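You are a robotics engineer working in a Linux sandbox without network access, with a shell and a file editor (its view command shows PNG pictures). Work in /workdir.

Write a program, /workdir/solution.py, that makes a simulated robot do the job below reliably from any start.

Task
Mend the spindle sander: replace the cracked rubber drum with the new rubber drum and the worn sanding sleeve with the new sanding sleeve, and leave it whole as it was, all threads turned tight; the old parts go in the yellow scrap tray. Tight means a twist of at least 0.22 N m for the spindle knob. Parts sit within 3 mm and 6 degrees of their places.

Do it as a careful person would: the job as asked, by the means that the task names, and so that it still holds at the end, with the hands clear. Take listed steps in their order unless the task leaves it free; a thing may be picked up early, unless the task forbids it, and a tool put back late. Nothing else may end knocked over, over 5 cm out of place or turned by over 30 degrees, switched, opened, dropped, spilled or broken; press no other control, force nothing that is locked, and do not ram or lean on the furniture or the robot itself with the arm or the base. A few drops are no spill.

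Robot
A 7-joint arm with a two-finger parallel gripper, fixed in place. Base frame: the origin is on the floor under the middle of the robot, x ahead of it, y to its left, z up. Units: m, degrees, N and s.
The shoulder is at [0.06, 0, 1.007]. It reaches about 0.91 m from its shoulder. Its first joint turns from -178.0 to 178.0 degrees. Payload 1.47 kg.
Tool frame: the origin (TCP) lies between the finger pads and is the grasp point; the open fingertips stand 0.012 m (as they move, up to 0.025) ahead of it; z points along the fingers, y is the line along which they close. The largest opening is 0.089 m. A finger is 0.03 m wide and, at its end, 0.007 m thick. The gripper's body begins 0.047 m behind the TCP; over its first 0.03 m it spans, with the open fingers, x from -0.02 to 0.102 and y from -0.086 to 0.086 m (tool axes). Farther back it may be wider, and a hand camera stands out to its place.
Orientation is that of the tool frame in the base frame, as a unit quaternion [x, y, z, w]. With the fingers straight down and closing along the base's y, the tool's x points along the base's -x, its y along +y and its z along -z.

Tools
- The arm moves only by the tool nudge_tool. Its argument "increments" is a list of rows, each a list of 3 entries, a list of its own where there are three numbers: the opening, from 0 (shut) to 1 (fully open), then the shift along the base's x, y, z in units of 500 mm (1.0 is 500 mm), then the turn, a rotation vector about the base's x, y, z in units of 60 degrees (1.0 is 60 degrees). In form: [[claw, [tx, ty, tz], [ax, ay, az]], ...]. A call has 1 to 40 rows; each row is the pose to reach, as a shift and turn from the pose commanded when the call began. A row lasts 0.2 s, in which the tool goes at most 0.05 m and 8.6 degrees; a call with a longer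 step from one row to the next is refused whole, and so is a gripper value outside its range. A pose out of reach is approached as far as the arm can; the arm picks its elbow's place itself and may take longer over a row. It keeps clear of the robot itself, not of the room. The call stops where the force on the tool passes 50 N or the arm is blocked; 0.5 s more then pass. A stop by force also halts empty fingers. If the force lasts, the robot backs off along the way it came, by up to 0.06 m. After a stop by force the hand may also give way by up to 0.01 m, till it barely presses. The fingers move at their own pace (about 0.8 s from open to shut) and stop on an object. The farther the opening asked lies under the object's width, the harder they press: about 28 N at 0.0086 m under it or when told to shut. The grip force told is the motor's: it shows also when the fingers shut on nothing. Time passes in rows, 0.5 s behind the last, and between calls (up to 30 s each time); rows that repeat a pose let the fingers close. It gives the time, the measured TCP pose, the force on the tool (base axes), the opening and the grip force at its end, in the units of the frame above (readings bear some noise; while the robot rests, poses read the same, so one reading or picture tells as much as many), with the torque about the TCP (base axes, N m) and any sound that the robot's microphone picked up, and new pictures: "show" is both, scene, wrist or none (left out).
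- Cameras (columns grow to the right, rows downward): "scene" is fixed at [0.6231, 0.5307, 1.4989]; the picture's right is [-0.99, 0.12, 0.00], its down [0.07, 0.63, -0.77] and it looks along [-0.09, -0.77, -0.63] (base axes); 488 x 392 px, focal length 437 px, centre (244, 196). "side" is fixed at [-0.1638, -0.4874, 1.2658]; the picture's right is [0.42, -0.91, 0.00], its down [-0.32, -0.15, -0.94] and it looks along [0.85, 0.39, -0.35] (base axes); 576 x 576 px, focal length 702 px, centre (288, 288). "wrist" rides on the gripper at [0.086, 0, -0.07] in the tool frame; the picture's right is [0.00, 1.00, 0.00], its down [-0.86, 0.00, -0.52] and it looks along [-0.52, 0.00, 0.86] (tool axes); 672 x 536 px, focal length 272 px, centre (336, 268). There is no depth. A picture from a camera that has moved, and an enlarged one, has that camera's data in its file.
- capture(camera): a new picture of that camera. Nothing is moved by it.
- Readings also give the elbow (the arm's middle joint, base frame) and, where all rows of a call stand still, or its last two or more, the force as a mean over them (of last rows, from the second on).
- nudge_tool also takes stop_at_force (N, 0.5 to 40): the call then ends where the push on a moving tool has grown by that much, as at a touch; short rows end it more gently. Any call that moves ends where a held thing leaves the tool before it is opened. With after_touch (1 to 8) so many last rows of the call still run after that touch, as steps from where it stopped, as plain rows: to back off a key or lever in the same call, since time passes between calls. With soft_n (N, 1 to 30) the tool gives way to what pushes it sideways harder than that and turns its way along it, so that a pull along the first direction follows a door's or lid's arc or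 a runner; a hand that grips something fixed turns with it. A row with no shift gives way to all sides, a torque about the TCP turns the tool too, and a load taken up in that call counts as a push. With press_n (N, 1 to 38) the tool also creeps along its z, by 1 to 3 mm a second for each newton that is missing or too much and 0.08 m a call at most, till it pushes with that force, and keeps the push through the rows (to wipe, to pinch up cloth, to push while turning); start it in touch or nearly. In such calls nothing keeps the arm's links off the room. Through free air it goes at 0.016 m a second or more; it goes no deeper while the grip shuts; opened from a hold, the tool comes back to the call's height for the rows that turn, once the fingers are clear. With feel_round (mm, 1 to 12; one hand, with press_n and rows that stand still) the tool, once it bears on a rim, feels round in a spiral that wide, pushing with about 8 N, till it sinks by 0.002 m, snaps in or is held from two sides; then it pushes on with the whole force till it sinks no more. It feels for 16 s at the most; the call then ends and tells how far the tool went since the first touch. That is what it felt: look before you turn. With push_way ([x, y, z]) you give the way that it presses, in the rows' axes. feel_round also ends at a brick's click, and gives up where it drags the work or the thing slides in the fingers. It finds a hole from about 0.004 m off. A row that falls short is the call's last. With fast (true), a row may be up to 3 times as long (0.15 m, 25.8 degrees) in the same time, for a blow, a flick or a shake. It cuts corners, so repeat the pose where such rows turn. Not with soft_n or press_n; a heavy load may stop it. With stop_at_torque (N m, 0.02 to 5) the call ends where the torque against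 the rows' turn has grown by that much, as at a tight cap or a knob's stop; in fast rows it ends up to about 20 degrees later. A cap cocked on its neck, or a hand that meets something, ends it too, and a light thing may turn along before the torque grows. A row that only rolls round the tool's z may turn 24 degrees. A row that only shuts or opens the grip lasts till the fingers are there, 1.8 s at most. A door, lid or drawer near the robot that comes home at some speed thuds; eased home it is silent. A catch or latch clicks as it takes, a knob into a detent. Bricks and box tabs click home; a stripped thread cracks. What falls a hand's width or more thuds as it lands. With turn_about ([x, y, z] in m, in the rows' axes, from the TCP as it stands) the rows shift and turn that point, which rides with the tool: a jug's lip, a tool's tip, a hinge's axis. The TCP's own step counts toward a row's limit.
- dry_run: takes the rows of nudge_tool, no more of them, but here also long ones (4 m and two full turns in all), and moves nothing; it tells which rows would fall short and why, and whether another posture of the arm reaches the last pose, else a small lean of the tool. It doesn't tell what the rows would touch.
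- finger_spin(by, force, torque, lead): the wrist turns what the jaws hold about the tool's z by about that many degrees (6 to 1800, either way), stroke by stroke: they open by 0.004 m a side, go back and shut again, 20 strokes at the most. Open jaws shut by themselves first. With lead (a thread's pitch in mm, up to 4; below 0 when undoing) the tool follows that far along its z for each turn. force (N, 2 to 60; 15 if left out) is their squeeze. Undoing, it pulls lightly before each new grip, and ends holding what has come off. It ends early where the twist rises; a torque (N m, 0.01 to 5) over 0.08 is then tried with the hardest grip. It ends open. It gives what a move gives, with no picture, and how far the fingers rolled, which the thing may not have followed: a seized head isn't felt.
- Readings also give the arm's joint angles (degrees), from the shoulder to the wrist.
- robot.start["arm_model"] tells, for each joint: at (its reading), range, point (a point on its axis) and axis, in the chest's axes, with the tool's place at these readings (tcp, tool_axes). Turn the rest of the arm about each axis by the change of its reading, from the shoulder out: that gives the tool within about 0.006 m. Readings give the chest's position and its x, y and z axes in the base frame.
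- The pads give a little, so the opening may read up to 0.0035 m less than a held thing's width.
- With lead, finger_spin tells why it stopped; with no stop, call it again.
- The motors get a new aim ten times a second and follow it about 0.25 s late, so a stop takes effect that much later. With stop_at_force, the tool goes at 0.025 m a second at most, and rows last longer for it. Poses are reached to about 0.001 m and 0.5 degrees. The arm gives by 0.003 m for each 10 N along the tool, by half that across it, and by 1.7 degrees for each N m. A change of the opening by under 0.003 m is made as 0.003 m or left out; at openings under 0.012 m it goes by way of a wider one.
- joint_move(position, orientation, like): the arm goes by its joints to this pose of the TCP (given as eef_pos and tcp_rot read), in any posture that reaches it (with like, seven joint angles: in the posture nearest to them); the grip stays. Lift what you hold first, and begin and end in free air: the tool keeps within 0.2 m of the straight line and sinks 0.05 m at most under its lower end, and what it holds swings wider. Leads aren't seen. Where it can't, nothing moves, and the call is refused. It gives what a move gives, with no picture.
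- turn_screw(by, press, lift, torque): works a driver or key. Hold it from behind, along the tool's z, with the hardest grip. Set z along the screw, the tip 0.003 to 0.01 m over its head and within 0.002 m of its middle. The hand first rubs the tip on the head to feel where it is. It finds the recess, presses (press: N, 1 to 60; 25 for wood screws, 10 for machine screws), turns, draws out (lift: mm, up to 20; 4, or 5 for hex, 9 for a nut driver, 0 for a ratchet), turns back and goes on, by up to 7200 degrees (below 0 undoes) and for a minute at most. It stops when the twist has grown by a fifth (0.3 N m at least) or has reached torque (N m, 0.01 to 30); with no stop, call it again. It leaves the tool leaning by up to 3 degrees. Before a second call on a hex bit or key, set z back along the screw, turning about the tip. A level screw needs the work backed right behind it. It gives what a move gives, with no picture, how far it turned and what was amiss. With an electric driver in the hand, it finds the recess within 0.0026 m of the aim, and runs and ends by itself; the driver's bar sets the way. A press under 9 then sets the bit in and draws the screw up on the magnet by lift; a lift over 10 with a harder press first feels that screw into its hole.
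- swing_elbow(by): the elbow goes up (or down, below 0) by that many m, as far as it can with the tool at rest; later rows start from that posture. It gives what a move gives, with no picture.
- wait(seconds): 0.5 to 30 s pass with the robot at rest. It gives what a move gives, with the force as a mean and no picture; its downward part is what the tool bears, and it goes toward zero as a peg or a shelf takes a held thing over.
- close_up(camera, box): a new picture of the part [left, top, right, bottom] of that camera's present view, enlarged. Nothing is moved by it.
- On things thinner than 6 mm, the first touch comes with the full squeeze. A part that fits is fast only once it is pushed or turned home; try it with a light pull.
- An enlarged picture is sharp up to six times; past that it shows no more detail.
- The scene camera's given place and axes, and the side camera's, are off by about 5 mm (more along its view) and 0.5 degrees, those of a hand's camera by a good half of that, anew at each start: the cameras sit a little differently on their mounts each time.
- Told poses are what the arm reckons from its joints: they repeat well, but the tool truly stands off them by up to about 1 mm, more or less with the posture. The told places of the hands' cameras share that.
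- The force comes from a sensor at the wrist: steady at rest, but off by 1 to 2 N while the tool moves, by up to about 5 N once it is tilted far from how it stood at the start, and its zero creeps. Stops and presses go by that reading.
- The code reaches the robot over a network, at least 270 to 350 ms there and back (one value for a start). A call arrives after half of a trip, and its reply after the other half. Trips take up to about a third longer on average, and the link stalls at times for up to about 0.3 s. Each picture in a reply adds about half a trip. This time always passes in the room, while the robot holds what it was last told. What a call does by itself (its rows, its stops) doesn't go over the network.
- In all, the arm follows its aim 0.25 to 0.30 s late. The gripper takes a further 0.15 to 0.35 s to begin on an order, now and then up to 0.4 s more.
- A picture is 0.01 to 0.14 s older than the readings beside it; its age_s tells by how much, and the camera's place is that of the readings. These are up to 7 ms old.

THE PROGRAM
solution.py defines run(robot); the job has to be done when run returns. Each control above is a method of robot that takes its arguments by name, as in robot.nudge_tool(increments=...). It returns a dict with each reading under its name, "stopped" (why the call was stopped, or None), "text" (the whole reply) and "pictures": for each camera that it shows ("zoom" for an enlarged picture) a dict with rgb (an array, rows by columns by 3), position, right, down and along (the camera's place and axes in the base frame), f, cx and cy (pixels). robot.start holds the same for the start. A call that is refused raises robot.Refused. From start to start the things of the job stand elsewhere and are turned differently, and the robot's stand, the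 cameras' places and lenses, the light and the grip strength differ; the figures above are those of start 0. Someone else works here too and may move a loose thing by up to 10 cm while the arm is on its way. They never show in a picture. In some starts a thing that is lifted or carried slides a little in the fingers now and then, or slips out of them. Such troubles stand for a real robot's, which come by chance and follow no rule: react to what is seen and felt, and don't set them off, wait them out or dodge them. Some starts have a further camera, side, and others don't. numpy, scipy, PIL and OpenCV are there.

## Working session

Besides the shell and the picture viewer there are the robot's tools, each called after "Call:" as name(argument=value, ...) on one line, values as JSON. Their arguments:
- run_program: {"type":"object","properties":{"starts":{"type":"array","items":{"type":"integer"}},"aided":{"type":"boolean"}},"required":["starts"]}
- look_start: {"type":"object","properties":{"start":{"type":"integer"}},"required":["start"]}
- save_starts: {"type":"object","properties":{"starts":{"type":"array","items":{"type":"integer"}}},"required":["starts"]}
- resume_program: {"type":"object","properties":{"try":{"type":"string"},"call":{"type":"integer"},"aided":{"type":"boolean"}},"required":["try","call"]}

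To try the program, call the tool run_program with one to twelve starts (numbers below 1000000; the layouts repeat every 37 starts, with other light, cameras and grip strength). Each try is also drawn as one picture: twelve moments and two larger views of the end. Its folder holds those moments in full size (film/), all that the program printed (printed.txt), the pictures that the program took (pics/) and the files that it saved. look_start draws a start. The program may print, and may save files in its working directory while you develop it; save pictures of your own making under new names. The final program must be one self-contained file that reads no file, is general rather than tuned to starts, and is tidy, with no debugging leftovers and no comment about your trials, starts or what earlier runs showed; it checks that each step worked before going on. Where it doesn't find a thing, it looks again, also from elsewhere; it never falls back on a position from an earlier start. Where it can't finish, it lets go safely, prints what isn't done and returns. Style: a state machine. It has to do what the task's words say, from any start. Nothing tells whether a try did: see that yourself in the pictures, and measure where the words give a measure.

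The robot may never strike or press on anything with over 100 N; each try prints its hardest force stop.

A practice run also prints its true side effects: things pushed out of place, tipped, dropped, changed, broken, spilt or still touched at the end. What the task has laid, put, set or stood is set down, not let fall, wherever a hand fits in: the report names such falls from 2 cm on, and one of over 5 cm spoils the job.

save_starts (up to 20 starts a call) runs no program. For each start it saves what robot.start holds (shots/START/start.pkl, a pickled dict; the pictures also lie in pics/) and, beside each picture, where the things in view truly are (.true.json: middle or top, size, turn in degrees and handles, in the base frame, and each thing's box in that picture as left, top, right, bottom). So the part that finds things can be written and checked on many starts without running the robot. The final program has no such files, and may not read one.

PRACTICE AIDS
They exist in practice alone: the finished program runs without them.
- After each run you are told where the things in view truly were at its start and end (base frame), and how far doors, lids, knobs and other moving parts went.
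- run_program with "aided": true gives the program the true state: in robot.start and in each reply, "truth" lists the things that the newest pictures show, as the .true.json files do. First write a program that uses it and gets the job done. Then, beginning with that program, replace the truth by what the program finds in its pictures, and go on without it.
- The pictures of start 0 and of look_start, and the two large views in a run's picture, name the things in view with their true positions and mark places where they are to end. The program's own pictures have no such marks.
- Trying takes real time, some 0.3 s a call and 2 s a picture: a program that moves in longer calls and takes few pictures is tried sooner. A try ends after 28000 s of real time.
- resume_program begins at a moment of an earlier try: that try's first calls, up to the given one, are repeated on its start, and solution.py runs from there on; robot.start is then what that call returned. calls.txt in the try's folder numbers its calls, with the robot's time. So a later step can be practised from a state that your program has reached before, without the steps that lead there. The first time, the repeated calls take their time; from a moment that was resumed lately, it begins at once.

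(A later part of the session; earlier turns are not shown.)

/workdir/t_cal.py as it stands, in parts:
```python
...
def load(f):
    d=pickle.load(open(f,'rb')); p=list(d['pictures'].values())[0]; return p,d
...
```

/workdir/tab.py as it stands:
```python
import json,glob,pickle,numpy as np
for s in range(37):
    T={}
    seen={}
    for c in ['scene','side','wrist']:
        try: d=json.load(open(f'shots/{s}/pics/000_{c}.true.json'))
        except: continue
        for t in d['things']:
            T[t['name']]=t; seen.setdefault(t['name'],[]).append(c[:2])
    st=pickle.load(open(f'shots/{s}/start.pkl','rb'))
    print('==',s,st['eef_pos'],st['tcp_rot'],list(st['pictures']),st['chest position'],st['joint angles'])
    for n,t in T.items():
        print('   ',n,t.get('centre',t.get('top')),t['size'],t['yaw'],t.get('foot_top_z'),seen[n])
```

```bash
cd /workdir; cat dev.py; cat base.py; cat t_cal.py; cat mont.py; nproc; free -g
```

```text
import glob,pickle,json,numpy as np,cv2
def source(): return ''.join(open(f).read() for f in sorted(glob.glob('/workdir/src/*.py')))
open('/workdir/core.py','w').write(source())
from core import *
from mont import mont
def loadp(f):
    d=pickle.load(open(f,'rb')); return list(d['pictures'].values())[0],d
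def loadpng(f):
    p=json.load(open(f[:-4]+'.json')); p['rgb']=cv2.imread(f)[...,::-1].copy(); return p
def tru(d,n):
    for t in d['truth']:
        if t['name']==n: return t
def draw(view,shape,pose,im=None,gamma=0.6,col=(0,255,0)):
    if im is None: im=(255*(view.rgb/255.)**gamma).astype(np.uint8).copy()
    for pts,vis in shape.outline(stack(pose.centre[None],pose.axis,pose.spin),view.eye):
        for (u,v),k in zip(view.project(pts)[0],vis[0]):
            if k and abs(u)<3000 and abs(v)<3000: cv2.circle(im,(int(round(u*16)),int(round(v*16))),16,col,-1,cv2.LINE_AA,4)
    return im
import numpy as np, pickle, time
from scipy.spatial.transform import Rotation as Rot

def down(yaw):
    """yaw: heading of tool x (camera side), degrees"""
    c,s=np.cos(np.radians(yaw)),np.sin(np.radians(yaw))
    return Rot.from_matrix(np.array([[c,s,0],[s,-c,0],[0,0,-1]]))

class A:
    def __init__(s,robot):
        s.r=robot; s.last=robot.start; s.claw=1.0; s.n=0
    def note(s,r,tag=''):
        if 'eef_pos' in r: s.last=r
        print(tag,'t',r.get('time_s'),r.get('eef_pos'),r.get('tcp_rot'),'F',r.get('contact_force'),'T',r.get('ft_torque'),'op',r.get('opening'),r.get('grip_force'),'STOP',str(r.get('stopped'))[:60])
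        return r
    @property
    def p(s): return np.array(s.last['eef_pos'])
    @property
    def R(s): return Rot.from_quat(s.last['tcp_rot'])
    def move(s,p=None,R=None,claw=None,step=0.04,hold=0,tag='move',**kw):
        if claw is not None: s.claw=claw
        d=np.zeros(3) if p is None else np.array(p)-s.p
        w=np.zeros(3) if R is None else (R*s.R.inv()).as_rotvec(degrees=True)
        n=max(1,int(np.ceil(max(np.linalg.norm(d)/step,np.linalg.norm(w)/8))))
        rows=[[s.claw,list(d*k/n/0.5),list(w*k/n/60)] for k in range(1,n+1)]
        rows+=[rows[-1]]*hold
        return s.note(s.r.nudge_tool(increments=rows,**kw),tag)
    def grip(s,w):
        s.claw=w/0.089
        return s.note(s.r.nudge_tool(increments=[[s.claw,[0,0,0],[0,0,0]]]),'grip')
    def save(s,r,name):
        pickle.dump(dict(r,pose=(s.last['eef_pos'],s.last['tcp_rot'],s.last['opening'])),open(name+'.pkl','wb'))
    def pic(s,name,cam='wrist'):
        r=s.r.capture(camera=cam); s.save(r,name); return r
    def zoom(s,name,box,cam='wrist'):
        r=s.r.close_up(camera=cam,box=box); s.save(r,name); return r
def truth(r,name):
    for t in r['truth'] if isinstance(r['truth'],list) else r['truth']['things']:
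        if t['name']==name: return np.array(t.get('centre',t.get('top')))
def wrap(a): return (a+180)%360-180
def jmove(a,p,yaw):
    h=np.degrees(np.arctan2(p[1],p[0]-0.06))
    return a.note(a.r.joint_move(position=list(map(float,p)),orientation=list(map(float,down(yaw).as_quat())),like=[float(h),10,0,80,0,90,float(wrap(h-yaw))]),'jmove')
def tip(w): return 0.012+np.sqrt(0.055**2-(0.035465-(0.089-w)/2)**2)-0.042039
def ptruth(r):
    for t in r.get('truth',[]): print('    ',{k:v for k,v in t.items() if k not in('box','size')})
def pt(r,*names):
    for t in r.get('truth',[]):
        if any(n in t['name'] for n in names): print('    ',t['name'],t.get('centre'),t.get('size'),t.get('yaw'),t.get('tilt'),t.get('foot_top_z'))
def extra(r):
    skip=('time_s','eef_pos','tcp_rot','contact_force','ft_torque','opening','grip_force','joint angles','elbow','chest','mean force')
    print('   >>',[l for l in r['text'].split('\n') if not l.startswith(skip)])

def head(p): return np.degrees(np.arctan2(p[1],p[0]-0.06))
def yaw_of(R):
    x=R.as_matrix()[:,0]; return np.degrees(np.arctan2(x[1],x[0]))
def goyaw(a,p,yaw,claw=None,step=0.04,**kw):
    if claw is not None: a.claw=claw
    p=np.array(p); y0=yaw_of(a.R); j7=a.last['joint angles'][6]
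    c0=j7+wrap(head(a.p)-y0-j7); c1=wrap(head(p)-yaw)
    dy=wrap(head(p)-head(a.p))-(c1-c0)
    d=p-a.p
    n=max(1,int(np.ceil(max(np.linalg.norm(d)/step,abs(dy)/8))))
    R0=a.R; fix=(down(y0)*R0.inv()).as_rotvec()
    rows=[]
    for k in range(1,n+1):
        w=(Rot.from_rotvec([0,0,np.radians(dy*k/n)])*Rot.from_rotvec(fix*k/n)).as_rotvec(degrees=True)
        rows.append([a.claw,list(d*k/n/0.5),list(w/60)])
    return a.note(a.r.nudge_tool(increments=rows,**kw),'go')
def tinfo(r,name):
    for t in r['truth']:
        if t['name']==name: return t
def lookat(a,name,pt_,half):
    s=a.r.start; w=s['pictures']['wrist']; R0=Rot.from_quat(s['tcp_rot'])
    t=R0.inv().apply(w['position']-np.array(s['eef_pos'])); M=R0.inv().as_matrix()@np.array([w['right'],w['down'],w['along']]).T
    C=a.p+a.R.apply(t); M=a.R.as_matrix()@M
    q=M.T@(np.array(pt_)-C); u=w['cx']+w['f']*q[0]/q[2]; v=w['cy']+w['f']*q[1]/q[2]; h=max(w['f']*half/q[2],45)
    box=[int(max(0,u-h*1.25)),int(max(0,v-h)),int(min(672,u+h*1.25)),int(min(536,v+h))]
    return a.zoom(name,box)
import numpy as np,pickle,cv2,sys
from scipy.spatial.transform import Rotation as Rot
from scipy.optimize import least_squares
def load(f):
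    d=pickle.load(open(f,'rb')); p=list(d['pictures'].values())[0]; return p,d
def cam(p,x):
    R=np.array([p['right'],p['down'],p['along']]).T; R=Rot.from_matrix(R).as_matrix()
    return p['position']+R@x[:3],R@Rot.from_rotvec(x[3:6]).as_matrix()
def ring_pts(p):
    im=cv2.GaussianBlur(p['rgb'].astype(np.float32),(0,0),1.0)
    red=(im[...,0]-0.5*(im[...,1]+im[...,2]))/(im.sum(2)/3+20)
    m=(red>0.35).astype(np.uint8)
    n,l,st,_=cv2.connectedComponentsWithStats(m); k=1+np.argmax(st[1:,4])
    c=max(cv2.findContours((l==k).astype(np.uint8),cv2.RETR_EXTERNAL,cv2.CHAIN_APPROX_NONE)[0],key=len)[:,0].astype(float)
    h=cv2.convexHull(c.astype(np.float32))
    d=np.array([cv2.pointPolygonTest(h,tuple(q),True) for q in c]); c=c[d<1.5][::4]
    e=cv2.fitEllipse(c.astype(np.float32)); n=c-np.array(e[0]); n/=np.linalg.norm(n,axis=1)[:,None]
    s=np.arange(-4,4.01,0.25); P=(c[:,None]+n[:,None]*s[None,:,None]).astype(np.float32)
    v=cv2.remap(im[...,1],P[...,0],P[...,1],cv2.INTER_CUBIC); g=np.maximum(np.gradient(v,axis=1),0)**3
    return c+n*((g*s).sum(1)/(g.sum(1)+1e-9))[:,None]+0.5
for s in (1,2,3,6,23,34,7):
    V=[load(f'runs/014_start{s}/c{i}.pkl') for i in range(8)]
    k=[t for t in V[0][1]['truth'] if t['name']=='spindle knob'][0]['centre']
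    P=[ring_pts(p) for p,_ in V]
    def res(x,idx,R=None):
        out=[]
        for i in idx:
            p=V[i][0]; C,M=cam(p,x[4:]); d=np.c_[(P[i]-[p['cx'],p['cy']])/p['f'],np.ones(len(P[i]))]@M.T
            X=C+d*((x[2]-C[2])/d[:,2])[:,None]
            out.append((np.linalg.norm(X[:,:2]-x[:2],axis=1)-(R or x[3]))*1000)
        return np.concatenate(out+[x[4:7]/0.003*0.1,x[7:]/0.005*0.1])
    x0=np.r_[k[:2],0.824,0.033,np.zeros(6)]
    for idx,R in ((range(8),None),(range(5),None),([0,1,3,4],None)):
        r=least_squares(res,x0,args=(idx,R),loss='cauchy',f_scale=0.2,x_scale=0.001)
        x=r.x; print(s,len(idx),'dxy',((x[:2]-k[:2])*1000).round(2),'z',(x[2]*1000).round(2),'R',(x[3]*1000).round(2),'t',(x[4:7]*1000).round(2),'w',np.degrees(x[7:]).round(2),'med',[float(np.median(abs(res(x,[i])[:-6])).round(2)) for i in range(8)])
import sys,numpy as np
from PIL import Image, ImageDraw
def mont(files,out,cols,scale=1.0,labels=None):
    ims=[Image.open(f).convert('RGB') if isinstance(f,str) else Image.fromarray(f) for f in files]
    w=int(max(i.width for i in ims)*scale);h=int(max(i.height for i in ims)*scale)
    rows=(len(ims)+cols-1)//cols
    M=Image.new('RGB',(w*cols,h*rows))
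    for k,i in enumerate(ims):
        i=i.resize((int(i.width*scale),int(i.height*scale)),Image.LANCZOS)
        ImageDraw.Draw(i).text((3,3),str(labels[k] if labels else k),fill=(255,0,0))
        M.paste(i,((k%cols)*w,(k//cols)*h))
    M.save(out)
if __name__=='__main__':
    mont(sys.argv[4:],sys.argv[1],int(sys.argv[2]),float(sys.argv[3]),[f.split('/')[-1] for f in sys.argv[4:]])
2
               total        used        free      shared  buff/cache   available
Mem:               3           0           3           0           0           3
Swap:              0           0           0
```

View /workdir/start0/pics/000_scene.png

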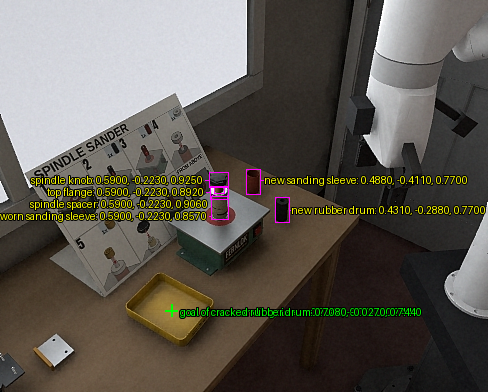

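```bash
cd /workdir; ls runs; ls runs/014_start1 runs/014_start1/pics | head -80; cat shots/3/pics/*scene*.true.json | head -c 3500; cat solution.py; cat t_dim.py
```

```text
003_start0
004_start0
005_start0
006_start0
007_start0
008_start0
009_start0
010_start0
011_start0
012_start0
013_start0
014_start1
014_start2
014_start23
014_start3
014_start32
014_start34
014_start6
014_start7
runs/014_start1:
c0.pkl
c1.pkl
c2.pkl
c3.pkl
c4.pkl
c5.pkl
c6.pkl
c7.pkl
calls.txt
d0.pkl
d1.pkl
d2.pkl
e0.pkl
e1.pkl
e2.pkl
film
film.png
k0.pkl
k1.pkl
pics
printed.txt
s0.pkl
s1.pkl
solution.py
tray.pkl

runs/014_start1/pics:
000_scene.json
000_scene.png
000_side.json
000_side.png
000_wrist.json
000_wrist.png
002_wrist.json
002_wrist.png
003_zoom.json
003_zoom.png
006_zoom.json
006_zoom.png
007_zoom.json
007_zoom.png
009_zoom.json
009_zoom.png
012_zoom.json
012_zoom.png
013_zoom.json
013_zoom.png
015_wrist.json
015_wrist.png
016_zoom.json
016_zoom.png
019_zoom.json
019_zoom.png
021_zoom.json
021_zoom.png
024_zoom.json
024_zoom.png
027_wrist.json
027_wrist.png
032_wrist.json
032_wrist.png
034_wrist.json
034_wrist.png
035_zoom.json
035_zoom.png
039_wrist.json
039_wrist.png
042_wrist.json
042_wrist.png
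043_zoom.json
043_zoom.png
{"time_s": 0.0, "things": [{"name": "new rubber drum", "centre": [0.249, -0.331, 0.77], "size": [0.032, 0.032, 0.06], "yaw": -37.0, "tilt": 0, "foot_top_z": [0.74, 0.8], "box": [323, 221, 337, 246]}, {"name": "new sanding sleeve", "centre": [0.378, -0.465, 0.77], "size": [0.036, 0.036, 0.059], "yaw": 43.0, "tilt": 0, "foot_top_z": [0.74, 0.799], "box": [272, 194, 284, 214]}, {"name": "top flange", "centre": [0.449, -0.294, 0.892], "size": [0.036, 0.038, 0.011], "yaw": -135.0, "tilt": 0, "foot_top_z": [0.887, 0.898], "box": [246, 195, 262, 206]}, {"name": "spindle spacer", "centre": [0.449, -0.294, 0.906], "size": [0.021, 0.022, 0.016], "yaw": -135.0, "tilt": 0, "foot_top_z": [0.898, 0.914], "box": [249, 193, 258, 200]}, {"name": "spindle knob", "centre": [0.449, -0.294, 0.925], "size": [0.038, 0.038, 0.022], "yaw": -135.0, "tilt": 0, "foot_top_z": [0.914, 0.936], "box": [246, 182, 262, 194]}, {"name": "worn sanding sleeve", "centre": [0.449, -0.294, 0.857], "size": [0.036, 0.036, 0.059], "yaw": -135.0, "tilt": 0, "foot_top_z": [0.827, 0.886], "box": [246, 204, 261, 226]}, {"name": "yellow scrap tray", "top": [0.563, -0.088, 0.744], "size": [0.104, 0.144], "yaw": -114.0}]}import numpy as np, pickle, time
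from scipy.spatial.transform import Rotation as Rot

def down(yaw):
    """yaw: heading of tool x (camera side), degrees"""
    c,s=np.cos(np.radians(yaw)),np.sin(np.radians(yaw))
    return Rot.from_matrix(np.array([[c,s,0],[s,-c,0],[0,0,-1]]))

class A:
    def __init__(s,robot):
        s.r=robot; s.last=robot.start; s.claw=1.0; s.n=0
    def note(s,r,tag=''):
        if 'eef_pos' in r: s.last=r
        print(tag,'t',r.get('time_s'),r.get('eef_pos'),r.get('tcp_rot'),'F',r.get('contact_force'),'T',r.get('ft_torque'),'op',r.get('opening'),r.get('grip_force'),'STOP',str(r.get('stopped'))[:60])
        return r
    @property
    def p(s): return np.array(s.last['eef_pos'])
    @property
    def R(s): return Rot.from_quat(s.last['tcp_rot'])
    def move(s,p=None,R=None,claw=None,step=0.04,hold=0,tag='move',**kw):
        if claw is not None: s.claw=claw
        d=np.zeros(3) if p is None else np.array(p)-s.p
        w=np.zeros(3) if R is None else (R*s.R.inv()).as_rotvec(degrees=True)
        n=max(1,int(np.ceil(max(np.linalg.norm(d)/step,np.linalg.norm(w)/8))))
        rows=[[s.claw,list(d*k/n/0.5),list(w*k/n/60)] for k in range(1,n+1)]
        rows+=[rows[-1]]*hold
        return s.note(s.r.nudge_tool(increments=rows,**kw),tag)
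    def grip(s,w):
        s.claw=w/0.089
        return s.note(s.r.nudge_tool(increments=[[s.claw,[0,0,0],[0,0,0]]]),'grip')
    def save(s,r,name):
        pickle.dump(dict(r,pose=(s.last['eef_pos'],s.last['tcp_rot'],s.last['opening'])),open(name+'.pkl','wb'))
    def pic(s,name,cam='wrist'):
        r=s.r.capture(camera=cam); s.save(r,name); return r
    def zoom(s,name,box,cam='wrist'):
        r=s.r.close_up(camera=cam,box=box); s.save(r,name); return r
def truth(r,name):
    for t in r['truth'] if isinstance(r['truth'],list) else r['truth']['things']:
        if t['name']==name: return np.array(t.get('centre',t.get('top')))
def wrap(a): return (a+180)%360-180
def jmove(a,p,yaw):
    h=np.degrees(np.arctan2(p[1],p[0]-0.06))
    return a.note(a.r.joint_move(position=list(map(float,p)),orientation=list(map(float,down(yaw).as_quat())),like=[float(h),10,0,80,0,90,float(wrap(h-yaw))]),'jmove')
def tip(w): return 0.012+np.sqrt(0.055**2-(0.035465-(0.089-w)/2)**2)-0.042039
def ptruth(r):
    for t in r.get('truth',[]): print('    ',{k:v for k,v in t.items() if k not in('box','size')})
def pt(r,*names):
    for t in r.get('truth',[]):
        if any(n in t['name'] for n in names): print('    ',t['name'],t.get('centre'),t.get('size'),t.get('yaw'),t.get('tilt'),t.get('foot_top_z'))
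def extra(r):
    skip=('time_s','eef_pos','tcp_rot','contact_force','ft_torque','opening','grip_force','joint angles','elbow','chest','mean force')
    print('   >>',[l for l in r['text'].split('\n') if not l.startswith(skip)])

def head(p): return np.degrees(np.arctan2(p[1],p[0]-0.06))
def yaw_of(R):
    x=R.as_matrix()[:,0]; return np.degrees(np.arctan2(x[1],x[0]))
def goyaw(a,p,yaw,claw=None,step=0.04,**kw):
    if claw is not None: a.claw=claw
    p=np.array(p); y0=yaw_of(a.R); j7=a.last['joint angles'][6]
    c0=j7+wrap(head(a.p)-y0-j7); c1=wrap(head(p)-yaw)
    dy=wrap(head(p)-head(a.p))-(c1-c0)
    d=p-a.p
    n=max(1,int(np.ceil(max(np.linalg.norm(d)/step,abs(dy)/8))))
    R0=a.R; fix=(down(y0)*R0.inv()).as_rotvec()
    rows=[]
    for k in range(1,n+1):
        w=(Rot.from_rotvec([0,0,np.radians(dy*k/n)])*Rot.from_rotvec(fix*k/n)).as_rotvec(degrees=True)
        rows.append([a.claw,list(d*k/n/0.5),list(w/60)])
    return a.note(a.r.nudge_tool(increments=rows,**kw),'go')
def tinfo(r,name):
    for t in r['truth']:
        if t['name']==name: return t
def lookat(a,name,pt_,half):
    s=a.r.start; w=s['pictures']['wrist']; R0=Rot.from_quat(s['tcp_rot'])
    t=R0.inv().apply(w['position']-np.array(s['eef_pos'])); M=R0.inv().as_matrix()@np.array([w['right'],w['down'],w['along']]).T
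    C=a.p+a.R.apply(t); M=a.R.as_matrix()@M
    q=M.T@(np.array(pt_)-C); u=w['cx']+w['f']*q[0]/q[2]; v=w['cy']+w['f']*q[1]/q[2]; h=max(w['f']*half/q[2],45)
    box=[int(max(0,u-h*1.25)),int(max(0,v-h)),int(min(672,u+h*1.25)),int(min(536,v+h))]
    return a.zoom(name,box)
def run(robot):
    a=A(robot)
    k=truth(robot.start,'spindle knob'); sy=tinfo(robot.start,'spindle knob')['yaw']
    ring=[k[0],k[1],0.824]
    jmove(a,[k[0],k[1],1.12],sy)
    a.pic('s0'); lookat(a,'c0',ring,0.05)
    goyaw(a,[k[0],k[1],0.985],sy); lookat(a,'c1',ring,0.045); lookat(a,'k0',k,0.04)
    goyaw(a,[k[0],k[1],1.02],sy+90); lookat(a,'c2',ring,0.045)
    goyaw(a,[k[0],k[1],0.985],sy+180); lookat(a,'c3',ring,0.045); lookat(a,'k1',k,0.04)
    goyaw(a,[k[0],k[1],1.12],sy+180); a.pic('s1'); lookat(a,'c4',ring,0.05)
    u=np.array([np.cos(np.radians(sy)),np.sin(np.radians(sy)),0]); v=np.array([-u[1],u[0],0])
    for i,(ax,ang) in enumerate([(v,20),(v,-20),(u,-15)]):
        T=Rot.from_rotvec(ax*np.radians(ang))
        a.move(np.array(ring)+T.apply([0,0,0.2]),T*down(sy+180)); lookat(a,f'c{5+i}',ring,0.045)
    goyaw(a,[k[0],k[1],1.04],sy+180)
    t=truth(robot.start,'yellow scrap tray')
    goyaw(a,[t[0],t[1],1.0],sy+180); a.pic('tray')
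    goyaw(a,[k[0],k[1],1.04],sy+180)
    for n,nm in (('d','new rubber drum'),('e','new sanding sleeve')):
        t=truth(robot.start,nm)
        goyaw(a,[t[0],t[1],1.0],sy,claw=0.65); r=a.pic(n+'0')
        t=truth(r,nm) if tinfo(r,nm) else t
        goyaw(a,[t[0],t[1],0.87],sy); a.pic(n+'1'); lookat(a,n+'2',t,0.05)
        goyaw(a,[t[0],t[1],1.0],sy)
from dev import *
import copy,time
# dimensions from start 0 zooms; camera uncalibrated so position is free in 3D, size ratios are fitted
from scipy.optimize import minimize
def fit(f,name,c,free,spin=False):
    p=loadp(f)[0]; v=View(p); sh=copy.copy(SHAPES[name]); c=np.array(c)
    if spin:
        m=match(v,sh,lambda r:stack(c+r[:,:3],UP,r[:,3]),grid(span(.004,.0008),span(.004,.0008),span(.004,.002),np.arange(0,60,10)),[.0008,.0008,.002,10])
    else: m=match(v,sh,lambda r:stack(c+r[:,:3]),grid(span(.005,.0007),span(.005,.0007),span(.004,.001)),[.0007,.0007,.001])
    def setx(x):
        for k,val in zip(free,x[4:]):
            if k=='lo': sh.ends=(val/1000,sh.ends[1])
            else: setattr(sh,k,val/1000)
        return stack((m.pose.centre+x[:3]/1000)[None],UP,m.pose.spin+x[3]*5)
    x=np.r_[0,0,0,0,[(sh.ends[0] if k=='lo' else getattr(sh,k))*1000 for k in free]]
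    for b in (4,2,1):
        x=minimize(lambda x:-v.edge_score(sh,setx(x),b)[0],x,method='Nelder-Mead',options=dict(initial_simplex=x+np.vstack([0*x,np.eye(len(x))*0.1*b]),maxfev=1500)).x
    P=setx(x); print(name,f.split('/')[-1],round(m.score,2),round(m.colour,2),'->',v.edge_score(sh,P,0.5).round(2),((P.centre[0]-c)*1000).round(1),dict(zip(free,x[4:].round(2).tolist())))
    return draw(v,sh,Pose(P.centre[0],UP,P.spin[0]))
ims=[]
ims+=[fit('runs/008_start0/p_knob.pkl',KNOB,[.512,-.231,.835],['lobe','lo'],True)]
ims+=[fit('runs/012_start0/t_knob.pkl',KNOB,[.505,-.224,.835],['lobe','lo'],True)]
ims+=[fit('runs/008_start0/p_spacer.pkl',SPACER,[.583,-.301,.832],['bore','height'])]
ims+=[fit('runs/008_start0/p_flange.pkl',FLANGE,[.549,-.265,.829],['bore','height'])]
ims+=[fit('runs/011_start0/t_new sanding.pkl',NEW_SLEEVE,[.488,-.411,.77],['bore','height'])]
ims+=[fit('runs/009_start0/t_new rubber.pkl',NEW_DRUM,[.431,-.288,.77],['bore','height'])]
ims+=[fit('runs/011_start0/i_new sanding.pkl',NEW_SLEEVE,[.589,-.224,.922],['bore','height'])]
ims+=[fit('runs/011_start0/i_new rubber.pkl',NEW_DRUM,[.59,-.224,.96],['bore','height'])]
fit('runs/012_start0/i_flange.pkl',FLANGE,[.59,-.224,.937],['bore','height'])
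fit('runs/012_start0/i_spacer.pkl',SPACER,[.587,-.225,.94],['bore','height'])
fit('runs/012_start0/i_knob.pkl',KNOB,[.589,-.223,.942],['lobe','lo'],True)
mont(ims,'v/a.png',4,0.72)
```

```bash
cd /workdir; python3 mont.py v/a.png 3 0.8 runs/014_start1/pics/002_wrist.png runs/014_start1/pics/015_wrist.png runs/014_start1/pics/006_zoom.png runs/014_start1/pics/007_zoom.png runs/014_start1/pics/034_wrist.png runs/014_start1/pics/035_zoom.png; python3 tab.py | head -50
```

```text
== 0 [0.3841, 0.076, 1.1355] [0.0, 1.0, 0.0, 0.0] ['scene', 'wrist', 'side'] [-0.0001, -0.0001, 1.0069] [80.9, -42.1, -40.9, 112.5, -26.6, 100.7, -137.1]
    new rubber drum [0.431, -0.288, 0.77] [0.032, 0.032, 0.06] -67.0 [0.74, 0.8] ['sc', 'si', 'wr']
    new sanding sleeve [0.488, -0.411, 0.77] [0.036, 0.036, 0.059] -141.0 [0.74, 0.799] ['sc', 'si', 'wr']
    top flange [0.59, -0.223, 0.892] [0.036, 0.038, 0.011] -135.0 [0.887, 0.898] ['sc', 'si', 'wr']
    spindle spacer [0.59, -0.223, 0.906] [0.021, 0.022, 0.016] -135.0 [0.898, 0.914] ['sc', 'si', 'wr']
    spindle knob [0.59, -0.223, 0.925] [0.038, 0.038, 0.022] -135.0 [0.914, 0.936] ['sc', 'si', 'wr']
    worn sanding sleeve [0.59, -0.223, 0.857] [0.036, 0.036, 0.059] -135.0 [0.827, 0.886] ['sc', 'si', 'wr']
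    yellow scrap tray [0.708, -0.027, 0.744] [0.104, 0.144] -129.0 None ['sc', 'si', 'wr']
== 1 [0.3902, -0.0315, 1.1999] [0.001, 1.0, 0.0, 0.0] ['scene', 'wrist', 'side'] [-0.0, 0.0, 1.0069] [-86.2, -42.2, 42.5, 97.6, 29.6, 113.2, 140.7]
    new rubber drum [0.276, -0.36, 0.77] [0.032, 0.032, 0.06] 118.0 [0.74, 0.8] ['sc', 'si', 'wr']
    new sanding sleeve [0.511, -0.596, 0.77] [0.036, 0.036, 0.059] -87.0 [0.74, 0.799] ['sc', 'si', 'wr']
    top flange [0.484, -0.4, 0.892] [0.036, 0.038, 0.011] -135.0 [0.887, 0.898] ['sc', 'si', 'wr']
    spindle spacer [0.484, -0.4, 0.906] [0.021, 0.022, 0.016] -135.0 [0.898, 0.914] ['sc', 'si', 'wr']
    spindle knob [0.484, -0.4, 0.925] [0.038, 0.038, 0.022] -135.0 [0.914, 0.936] ['sc', 'si', 'wr']
    worn sanding sleeve [0.484, -0.4, 0.857] [0.036, 0.036, 0.059] -135.0 [0.827, 0.886] ['sc', 'si', 'wr']
    yellow scrap tray [0.551, -0.227, 0.744] [0.104, 0.144] -112.0 None ['sc', 'si', 'wr']
== 2 [0.3137, -0.0663, 1.1717] [0.001, 1.0, 0.0, 0.0] ['scene', 'wrist', 'side'] [0.0001, 0.0003, 1.0069] [-90.1, -54.8, 32.2, 112.2, 28.7, 115.0, 122.9]
    new rubber drum [0.504, -0.427, 0.77] [0.032, 0.032, 0.06] -27.0 [0.74, 0.8] ['sc', 'si', 'wr']
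    new sanding sleeve [0.359, -0.291, 0.77] [0.036, 0.036, 0.059] -82.0 [0.74, 0.799] ['sc', 'si', 'wr']
    top flange [0.59, -0.294, 0.892] [0.036, 0.038, 0.011] -135.0 [0.887, 0.898] ['sc', 'si', 'wr']
    spindle spacer [0.59, -0.294, 0.906] [0.021, 0.022, 0.016] -135.0 [0.898, 0.914] ['sc', 'si', 'wr']
    spindle knob [0.59, -0.294, 0.925] [0.038, 0.038, 0.022] -135.0 [0.914, 0.936] ['sc', 'si', 'wr']
    worn sanding sleeve [0.59, -0.294, 0.857] [0.036, 0.036, 0.059] -135.0 [0.827, 0.886] ['sc', 'si', 'wr']
    yellow scrap tray [0.722, -0.118, 0.744] [0.104, 0.144] -126.0 None ['sc', 'si', 'wr']
== 3 [0.1105, -0.3633, 1.1446] [0.0, 1.0, 0.0, 0.0] ['scene', 'wrist', 'side'] [-0.0001, 0.0, 1.007] [-82.0, -19.5, 0.0, 107.3, 0.0, 92.2, 98.0]
    new rubber drum [0.249, -0.331, 0.77] [0.032, 0.032, 0.06] -37.0 [0.74, 0.8] ['sc', 'si', 'wr']
    new sanding sleeve [0.378, -0.465, 0.77] [0.036, 0.036, 0.059] 43.0 [0.74, 0.799] ['sc', 'si', 'wr']
    top flange [0.449, -0.294, 0.892] [0.036, 0.038, 0.011] -135.0 [0.887, 0.898] ['sc', 'si', 'wr']
    spindle spacer [0.449, -0.294, 0.906] [0.021, 0.022, 0.016] -135.0 [0.898, 0.914] ['sc', 'si', 'wr']
    spindle knob [0.449, -0.294, 0.925] [0.038, 0.038, 0.022] -135.0 [0.914, 0.936] ['sc', 'si', 'wr']
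    worn sanding sleeve [0.449, -0.294, 0.857] [0.036, 0.036, 0.059] -135.0 [0.827, 0.886] ['sc', 'si', 'wr']
    yellow scrap tray [0.563, -0.088, 0.744] [0.104, 0.144] -114.0 None ['sc', 'si', 'wr']
== 4 [0.2163, -0.313, 1.1107] [0.0, 1.0, 0.0, 0.0] ['scene', 'wrist', 'side'] [0.0003, 0.0, 1.0067] [-61.1, -24.1, -1.8, 116.7, -0.7, 87.4, 117.3]
    new rubber drum [0.298, -0.361, 0.77] [0.032, 0.032, 0.06] -117.0 [0.74, 0.8] ['sc', 'si', 'wr']
    new sanding sleeve [0.422, -0.505, 0.77] [0.036, 0.036, 0.059] 126.0 [0.74, 0.799] ['sc', 'si', 'wr']
    top flange [0.449, -0.294, 0.892] [0.036, 0.038, 0.011] -135.0 [0.887, 0.898] ['sc', 'si', 'wr']
    spindle spacer [0.449, -0.294, 0.906] [0.021, 0.022, 0.016] -135.0 [0.898, 0.914] ['sc', 'si', 'wr']
    spindle knob [0.449, -0.294, 0.925] [0.038, 0.038, 0.022] -135.0 [0.914, 0.936] ['sc', 'si', 'wr']
    worn sanding sleeve [0.449, -0.294, 0.857] [0.036, 0.036, 0.059] -135.0 [0.827, 0.886] ['sc', 'si', 'wr']
    yellow scrap tray [0.572, -0.091, 0.744] [0.104, 0.144] -111.0 None ['sc', 'si', 'wr']
== 5 [0.2092, -0.387, 1.1578] [0.0, 1.0, 0.0, -0.001] ['scene', 'wrist', 'side'] [0.0, 0.0001, 1.0069] [-68.6, -9.7, -0.3, 96.0, -0.1, 93.8, 111.1]
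    new rubber drum [0.431, -0.385, 0.77] [0.032, 0.032, 0.06] -103.0 [0.74, 0.8] ['sc', 'si', 'wr']
    new sanding sleeve [0.379, -0.207, 0.77] [0.036, 0.036, 0.059] -31.0 [0.74, 0.799] ['sc', 'si', 'wr']
    top flange [0.555, -0.258, 0.892] [0.036, 0.038, 0.011] -135.0 [0.887, 0.898] ['sc', 'si', 'wr']
    spindle spacer [0.555, -0.258, 0.906] [0.021, 0.022, 0.016] -135.0 [0.898, 0.914] ['sc', 'si', 'wr']
    spindle knob [0.555, -0.258, 0.925] [0.038, 0.038, 0.022] -135.0 [0.914, 0.936] ['sc', 'si', 'wr']
    worn sanding sleeve [0.555, -0.258, 0.857] [0.036, 0.036, 0.059] -135.0 [0.827, 0.886] ['sc', 'si', 'wr']
    yellow scrap tray [0.635, -0.078, 0.744] [0.104, 0.144] -107.0 None ['sc', 'si', 'wr']
== 6 [0.326, 0.2631, 1.1959] [-0.001, 1.0, -0.001, 0.0] ['scene', 'wrist', 'side'] [0.0001, -0.0001, 1.0071] [44.5, -14.8, 0.2, 94.2, 0.0, 100.6, -135.4]
    new rubber drum [0.547, -0.154, 0.77] [0.032, 0.032, 0.06] 163.0 [0.74, 0.8] ['sc', 'si', 'wr']Traceback (most recent call last):
  File "/workdir/tab.py", line 13, in <module>
    print('   ',n,t.get('centre',t.get('top')),t['size'],t['yaw'],t.get('foot_top_z'),seen[n])
    ~~~~~^^^^^^^^^^^^^^^^^^^^^^^^^^^^^^^^^^^^^^^^^^^^^^^^^^^^^^^^^^^^^^^^^^^^^^^^^^^^^^^^^^^^^
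BrokenPipeError: [Errno 32] Broken pipe
```

View /workdir/v/a.png

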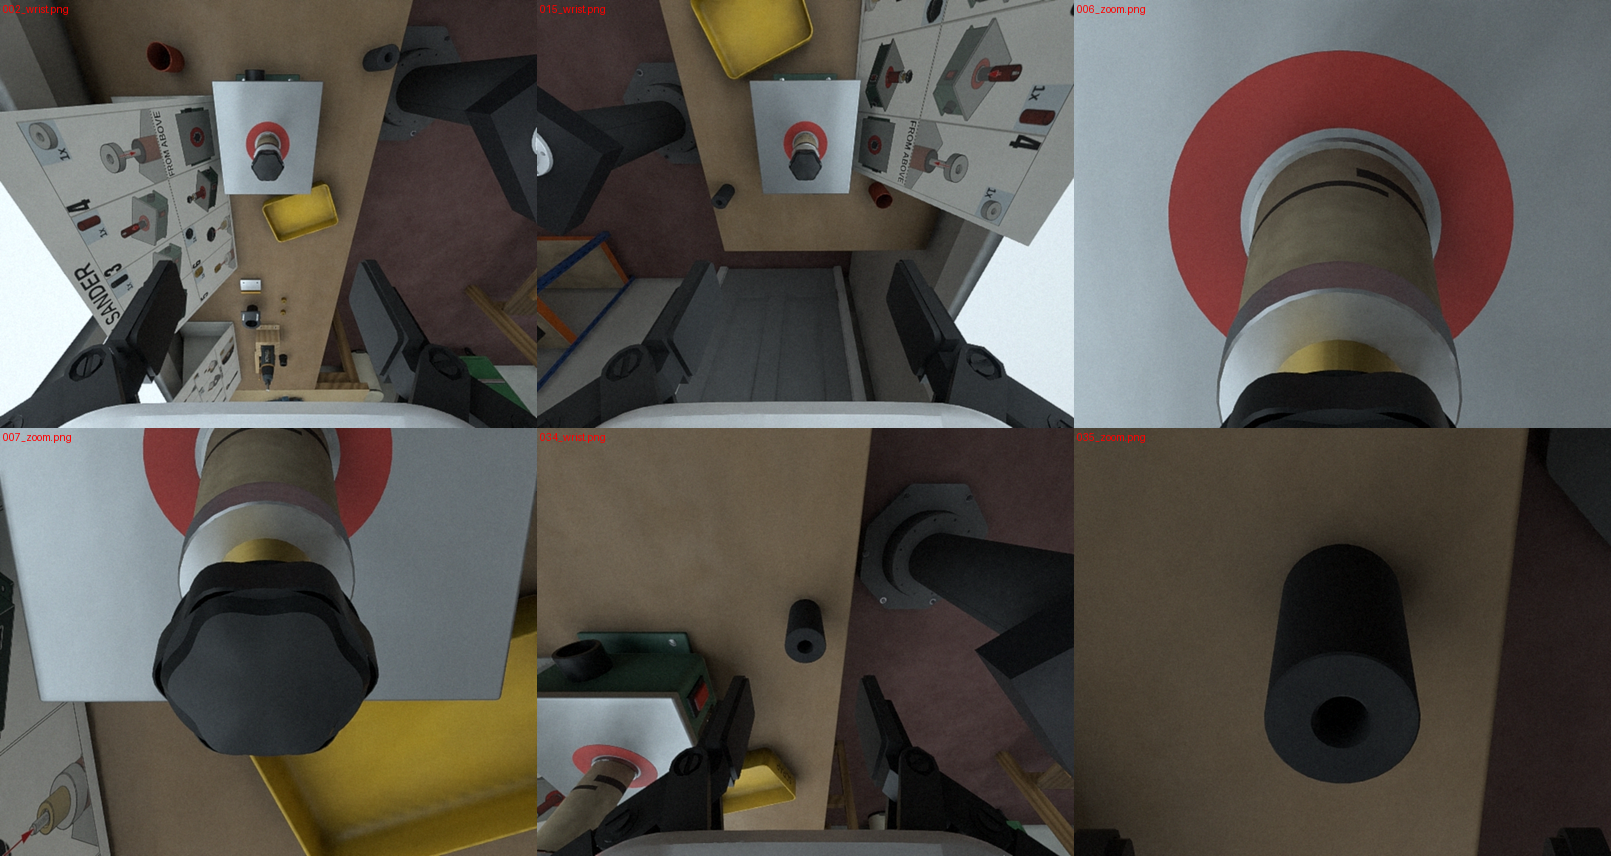

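```bash
cd /workdir; cat > tab2.py <<'E'
import json,glob,pickle,numpy as np
def things(s):
    T={}
    for f in glob.glob(f'shots/{s}/pics/*.true.json'):
        for t in json.load(open(f))['things']: T[t['name']]=t
    return T
if __name__=='__main__':
  names=set()
  for s in range(37):
    T=things(s); names|=set(T); st=pickle.load(open(f'shots/{s}/start.pkl','rb'))
    k=T.get('spindle knob'); 
    if not k: print(s,'no knob',list(T)); continue
    c=np.array(k['centre']); y=k['yaw']; u=np.array([np.cos(np.radians(y)),np.sin(np.radians(y))]); v=np.array([-u[1],u[0]])
    def uv(n):
        t=T.get(n)
        if not t: return '       none        '
        p=np.array(t.get('centre',t.get('top')))[:2]; d=p-c[:2]
        return '%5.2f %5.2f r%.2f h%4.0f'%(d@u,d@v,np.hypot(p[0]-.06,p[1]),np.degrees(np.arctan2(p[1],p[0]-.06))-y-90)
    print('%2d'%s,'%4.0f'%y,uv('spindle knob')[11:],'| dr',uv('new rubber drum'),'| sl',uv('new sanding sleeve'),'| tr',uv('yellow scrap tray'),'%4.0f'%((T['yellow scrap tray']['yaw']-y+90)%180-90) if 'yellow scrap tray' in T else '', len(st['pictures']), np.round(st['eef_pos'],2))
  print(names)
E
python3 tab2.py
```

```text
 0 -135  r0.58 h  22 | dr  0.16 -0.07 r0.47 h   7 | sl  0.21  0.06 r0.59 h   1 | tr -0.22 -0.06 r0.65 h  43    6 3 [0.38 0.08 1.14]
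 1 -135  r0.58 h   2 | dr  0.12 -0.18 r0.42 h -14 | sl  0.12  0.16 r0.75 h  -8 | tr -0.17 -0.07 r0.54 h  20   23 3 [ 0.39 -0.03  1.2 ]
 2 -135  r0.61 h  16 | dr  0.15  0.03 r0.62 h   1 | sl  0.16 -0.17 r0.42 h   1 | tr -0.22 -0.03 r0.67 h  35    9 3 [ 0.31 -0.07  1.17]
 3 -135  r0.49 h   8 | dr  0.17 -0.12 r0.38 h -15 | sl  0.17  0.07 r0.56 h -11 | tr -0.23 -0.07 r0.51 h  35   21 3 [ 0.11 -0.36  1.14]
 4 -135  r0.49 h   8 | dr  0.15 -0.06 r0.43 h -12 | sl  0.17  0.13 r0.62 h  -9 | tr -0.23 -0.06 r0.52 h  35   24 3 [ 0.22 -0.31  1.11]
 5 -135  r0.56 h  17 | dr  0.18  0.00 r0.53 h  -1 | sl  0.09 -0.16 r0.38 h  12 | tr -0.18 -0.07 r0.58 h  37   28 3 [ 0.21 -0.39  1.16]
 6  -90  r0.62 h   6 | dr  0.21 -0.13 r0.51 h -18 | sl  0.24  0.02 r0.66 h -16 | tr -0.23 -0.04 r0.64 h  27  -15 3 [0.33 0.26 1.2 ]
 7 -135  r0.50 h  14 | dr  0.15 -0.03 r0.46 h  -5 | sl  0.14  0.04 r0.52 h  -3 | tr -0.20 -0.03 r0.55 h  35    5 3 [ 0.11 -0.38  1.21]
 8 -135  r0.61 h  16 | dr  0.19  0.07 r0.66 h  -2 | sl  0.23 -0.00 r0.59 h  -7 | tr -0.23 -0.05 r0.66 h  37   -6 3 [ 0.15 -0.45  1.12]
 9 -135  r0.58 h   2 | dr  0.05 -0.16 r0.43 h  -4 | sl  0.21  0.02 r0.63 h -18 | tr -0.18 -0.08 r0.54 h  21   28 3 [ 0.19 -0.31  1.2 ]
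10 -135  r0.61 h  16 | dr  0.17 -0.05 r0.54 h  -0 | sl  0.12 -0.11 r0.48 h   6 | tr -0.24 -0.02 r0.69 h  36   20 3 [ 0.44 -0.19  1.18]
11 -135  r0.62 h  20 | dr  0.18 -0.05 r0.53 h   5 | sl  0.14  0.04 r0.63 h   7 | tr -0.23 -0.02 r0.71 h  38    0 3 [ 0.25 -0.33  1.13]
12 -135  r0.58 h  22 | dr  0.23  0.17 r0.70 h  -1 | sl  0.24  0.02 r0.56 h  -2 | tr -0.25 -0.03 r0.69 h  43   11 3 [ 0.19 -0.32  1.21]
13 -135  r0.55 h  12 | dr  0.25  0.08 r0.63 h -12 | sl  0.18 -0.03 r0.50 h  -8 | tr -0.19 -0.05 r0.57 h  32   -3 3 [ 0.42 -0.29  1.15]
14 -135  r0.56 h  17 | dr  0.11  0.11 r0.64 h   5 | sl  0.16  0.00 r0.54 h   1 | tr -0.20 -0.03 r0.62 h  36   28 3 [0.39 0.1  1.12]
15 -135  r0.55 h  12 | dr  0.20  0.04 r0.58 h  -9 | sl  0.05 -0.16 r0.38 h  11 | tr -0.21  0.00 r0.63 h  32  -21 3 [ 0.22 -0.41  1.19]
16 -135  r0.49 h   8 | dr  0.21  0.15 r0.65 h -13 | sl  0.07 -0.15 r0.34 h  -0 | tr -0.20 -0.02 r0.54 h  30    9 3 [ 0.09 -0.38  1.2 ]
17 -135  r0.54 h   7 | dr  0.20  0.09 r0.64 h -12 | sl  0.20 -0.10 r0.45 h -17 | tr -0.19 -0.04 r0.56 h  28   -2 3 [ 0.32 -0.33  1.19]
18 -135  r0.54 h   7 | dr  0.14 -0.07 r0.47 h  -9 | sl  0.17  0.02 r0.56 h -10 | tr -0.17 -0.11 r0.49 h  29    7 3 [ 0.32 -0.36  1.16]
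19 -135  r0.65 h  15 | dr  0.16  0.04 r0.67 h   1 | sl  0.10 -0.11 r0.53 h   8 | tr -0.21 -0.04 r0.70 h  32  -18 3 [ 0.24 -0.41  1.13]
20 -135  r0.64 h  11 | dr  0.18 -0.04 r0.59 h  -6 | sl  0.14  0.19 r0.83 h  -2 | tr -0.25 -0.03 r0.71 h  31  -27 3 [ 0.23 -0.47  1.14]
21 -135  r0.49 h   8 | dr  0.20  0.06 r0.55 h -14 | sl  0.17  0.13 r0.62 h  -9 | tr -0.21 -0.02 r0.54 h  31    2 3 [0.37 0.03 1.14]
22 -135  r0.50 h  14 | dr  0.16 -0.05 r0.44 h  -6 | sl  0.25  0.03 r0.53 h -15 | tr -0.20 -0.04 r0.54 h  35    8 3 [ 0.36 -0.3   1.19]
23 -135  r0.56 h  17 | dr  0.18 -0.03 r0.50 h  -1 | sl  0.20  0.03 r0.56 h  -4 | tr -0.18 -0.10 r0.55 h  38    7 3 [ 0.39 -0.01  1.19]
24 -135  r0.58 h  22 | dr  0.15  0.07 r0.60 h   6 | sl  0.20  0.00 r0.54 h   1 | tr -0.21 -0.03 r0.66 h  40   24 3 [0.44 0.07 1.17]
25 -135  r0.55 h  12 | dr  0.18  0.08 r0.62 h  -6 | sl  0.22 -0.03 r0.52 h -12 | tr -0.20 -0.07 r0.56 h  34  -14 3 [ 0.35 -0.16  1.19]
26 -135  r0.54 h   7 | dr  0.20 -0.02 r0.53 h -14 | sl  0.24  0.07 r0.63 h -16 | tr -0.25 -0.03 r0.59 h  32  -34 3 [ 0.11 -0.37  1.19]
27 -135  r0.64 h   6 | dr  0.19  0.08 r0.73 h  -9 | sl  0.25 -0.04 r0.62 h -17 | tr -0.20 -0.06 r0.63 h  25   17 3 [0.41 0.   1.12]
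28 -135  r0.56 h  17 | dr  0.17  0.21 r0.74 h  -0 | sl  0.16 -0.02 r0.52 h   1 | tr -0.18 -0.03 r0.61 h  35    4 3 [ 0.31 -0.34  1.21]
29 -135  r0.53 h  24 | dr  0.24  0.05 r0.54 h  -3 | sl  0.12 -0.16 r0.34 h  17 | tr -0.22 -0.10 r0.58 h  49  -32 3 [ 0.28 -0.45  1.12]
30 -135  r0.59 h   7 | dr  0.18 -0.04 r0.55 h -11 | sl  0.25  0.01 r0.62 h -17 | tr -0.26 -0.02 r0.65 h  31    1 3 [ 0.12 -0.37  1.21]
31 -135  r0.64 h   6 | dr  0.16 -0.07 r0.57 h  -9 | sl  0.21  0.02 r0.67 h -12 | tr -0.20 -0.10 r0.60 h  27    9 3 [ 0.39 -0.06  1.19]
32 -135  r0.62 h  20 | dr  0.03 -0.16 r0.47 h  24 | sl  0.20  0.21 r0.79 h   2 | tr -0.14 -0.11 r0.60 h  37   38 3 [ 0.4  -0.02  1.18]
33 -135  r0.55 h  12 | dr  0.13 -0.14 r0.39 h  -2 | sl  0.22 -0.04 r0.51 h -12 | tr -0.20 -0.02 r0.60 h  31    9 3 [ 0.42 -0.19  1.14]
34  -45  r0.61 h  30 | dr  0.06 -0.11 r0.49 h  30 | sl  0.24  0.05 r0.58 h   6 | tr -0.27 -0.00 r0.78 h  47    6 3 [-0.16  0.36  1.15]
35  -90  r0.64 h  15 | dr  0.15 -0.06 r0.56 h   1 | sl  0.21  0.03 r0.65 h  -5 | tr -0.26 -0.03 r0.72 h  36   26 3 [0.44 0.15 1.13]
36 -135  r0.63 h   2 | dr  0.15 -0.13 r0.52 h -15 | sl  0.15 -0.00 r0.64 h -12 | tr -0.23  0.00 r0.68 h  21    2 3 [ 0.39 -0.01  1.21]
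{'new rubber drum', 'new sanding sleeve', 'spindle spacer', 'top flange', 'yellow scrap tray', 'spindle knob', 'worn sanding sleeve'}
```

```bash
cd /workdir; python3 - <<'E'
import pickle,numpy as np
st=pickle.load(open('shots/0/start.pkl','rb'))
print([k for k in st]); print(st['arm_model']); 
d=pickle.load(open('runs/014_start1/c0.pkl','rb')); print(list(d)); print(d['text'][:600]); print({k:v for k,v in d['pictures']['zoom'].items() if k!='rgb'})
for t in d['truth']: print(t)
E
cat runs/014_start1/calls.txt | head -12; tail -5 runs/012_start0/printed.txt | cut -c1-400
```

```text
['stopped', 'text', 'time_s', 'eef_pos', 'tcp_rot', 'contact_force', 'ft_torque', 'opening', 'grip_force', 'joint angles', 'elbow', 'chest position', 'chest axes', 'pictures', 'arm_model']
{'at': [80.89, -42.12, -40.93, 112.49, -26.56, 100.65, -137.13], 'range': [[-175.0, 175.0], [-116.0, 118.0], [-175.0, 175.0], [-3.0, 181.0], [-175.0, 175.0], [-95.0, 178.0], [-175.0, 175.0]], 'point': [[0.06, 0.0, 0.0], [0.06, 0.0, 0.0], [0.0289, -0.194, 0.2173], [0.0675, -0.1704, 0.2439], [0.3284, 0.0245, 0.3753], [0.3284, 0.0245, 0.3753], [0.3841, 0.0762, 0.2782]], 'axis': [[0.0, 0.0, 1.0], [-0.9874, 0.1583, 0.0], [-0.1062, -0.6623, 0.7417], [-0.6691, 0.5994, 0.4394], [0.7203, 0.6687, 0.1845], [-0.6804, 0.7329, -0.0001], [-0.0002, -0.0003, -1.0]], 'slides': [False, False, False, False, False, False, False], 'tcp': [0.384, 0.0761, 0.1284], 'tool_axes': [[-1.0, 0.0, 0.0002], [0.0, 1.0, -0.0003], [-0.0002, -0.0003, -1.0]]}
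['stopped', 'text', '5.96 times; it has an f, cx and cy of its own', 'truth', 'pictures', 'pose']
5.96 times; it has an f, cx and cy of its own
{'position': array([ 0.4229, -0.4618,  1.1901]), 'right': array([-0.708 ,  0.7062,  0.002 ]), 'down': array([0.6051, 0.6051, 0.5175]), 'along': array([ 0.3642,  0.3676, -0.8558]), 'f': 1623.2, 'cx': 342.0, 'cy': 798.0, 'age_s': 0.065}
{'name': 'new rubber drum', 'centre': [0.276, -0.36, 0.77], 'size': [0.032, 0.032, 0.06], 'yaw': 118.0, 'tilt': 0, 'foot_top_z': [0.74, 0.8]}
{'name': 'new sanding sleeve', 'centre': [0.511, -0.596, 0.77], 'size': [0.036, 0.036, 0.059], 'yaw': -87.0, 'tilt': 0, 'foot_top_z': [0.74, 0.799]}
{'name': 'top flange', 'centre': [0.484, -0.4, 0.892], 'size': [0.036, 0.038, 0.011], 'yaw': -135.0, 'tilt': 0, 'foot_top_z': [0.887, 0.898]}
{'name': 'spindle spacer', 'centre': [0.484, -0.4, 0.906], 'size': [0.021, 0.022, 0.016], 'yaw': -135.0, 'tilt': 0, 'foot_top_z': [0.898, 0.914]}
{'name': 'spindle knob', 'centre': [0.484, -0.4, 0.925], 'size': [0.038, 0.038, 0.022], 'yaw': -135.0, 'tilt': 0, 'foot_top_z': [0.914, 0.936]}
{'name': 'worn sanding sleeve', 'centre': [0.484, -0.4, 0.857], 'size': [0.036, 0.036, 0.059], 'yaw': -135.0, 'tilt': 0, 'foot_top_z': [0.827, 0.886]}
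{'name': 'yellow scrap tray', 'top': [0.551, -0.227, 0.744], 'size': [0.104, 0.144], 'yaw': -112.0}
{'name': 'sander leaflet', 'centre': [0.715, -0.427, 0.873], 'size': [0.42, 0.193, 0.265], 'yaw': -134.0, 'tilt': 0, 'foot_top_z': [0.74, 1.005]}
{'name': 'scrap tray', 'centre': [0.551, -0.227, 0.755], 'size': [0.11, 0.15, 0.03], 'yaw': -112.0, 'tilt': 0, 'foot_top_z': [0.74, 0.77]}
1 2.4 s joint_move
2 2.8 s capture
3 3.3 s close_up
4 5.4 s nudge_tool
5 5.8 s close_up
6 6.4 s close_up
7 9.9 s nudge_tool
8 10.3 s close_up
9 13.8 s nudge_tool
10 14.2 s close_up
11 14.7 s close_up
12 16.8 s nudge_tool
   >> ['fingers rolled: 720.0', 'strokes: 5']
     spindle knob [0.59, -0.223, 0.925] [0.038, 0.038, 0.022] -156.0 0 [0.914, 0.936]
 t 716.5 [0.5897, -0.2225, 0.9433] [-0.175, 0.985, -0.003, 0.005] F [-0.5, 0.1, 0.6] T [0.02, -0.04, -0.02] op 0.0549 0.0 STOP the twist at the wrist rose to the torque asked for
   >> ['fingers rolled: 10.0', 'strokes: 2', 'stopped: the twist at the wrist rose to the torque asked for']
     spindle knob [0.59, -0.223, 0.925] [0.038, 0.038, 0.022] -177.0 0 [0.914, 0.936]
```

```bash
cd /workdir; ls runs/014_start1/film runs/012_start0/film | head -40; python3 mont.py v/a.png 3 1.0 shots/0/pics/000_side.png shots/6/pics/000_side.png shots/14/pics/000_side.png shots/3/pics/000_scene.png shots/20/pics/000_scene.png shots/32/pics/000_side.png 2>&1 | tail -1; ls shots/0/pics
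```

```text
runs/012_start0/film:
00_398s.png
01_420s.png
02_444s.png
03_444s.png
04_469s.png
05_497s.png
06_539s.png
07_594s.png
08_649s.png
09_649s.png
10_703s.png
11_717s.png

runs/014_start1/film:
00_0s.png
01_5s.png
02_14s.png
03_14s.png
04_20s.png
05_26s.png
06_31s.png
07_40s.png
08_45s.png
09_45s.png
10_51s.png
11_54s.png
000_scene.json
000_scene.png
000_scene.true.json
000_side.json
000_side.png
000_side.true.json
000_wrist.json
000_wrist.png
000_wrist.true.json
```

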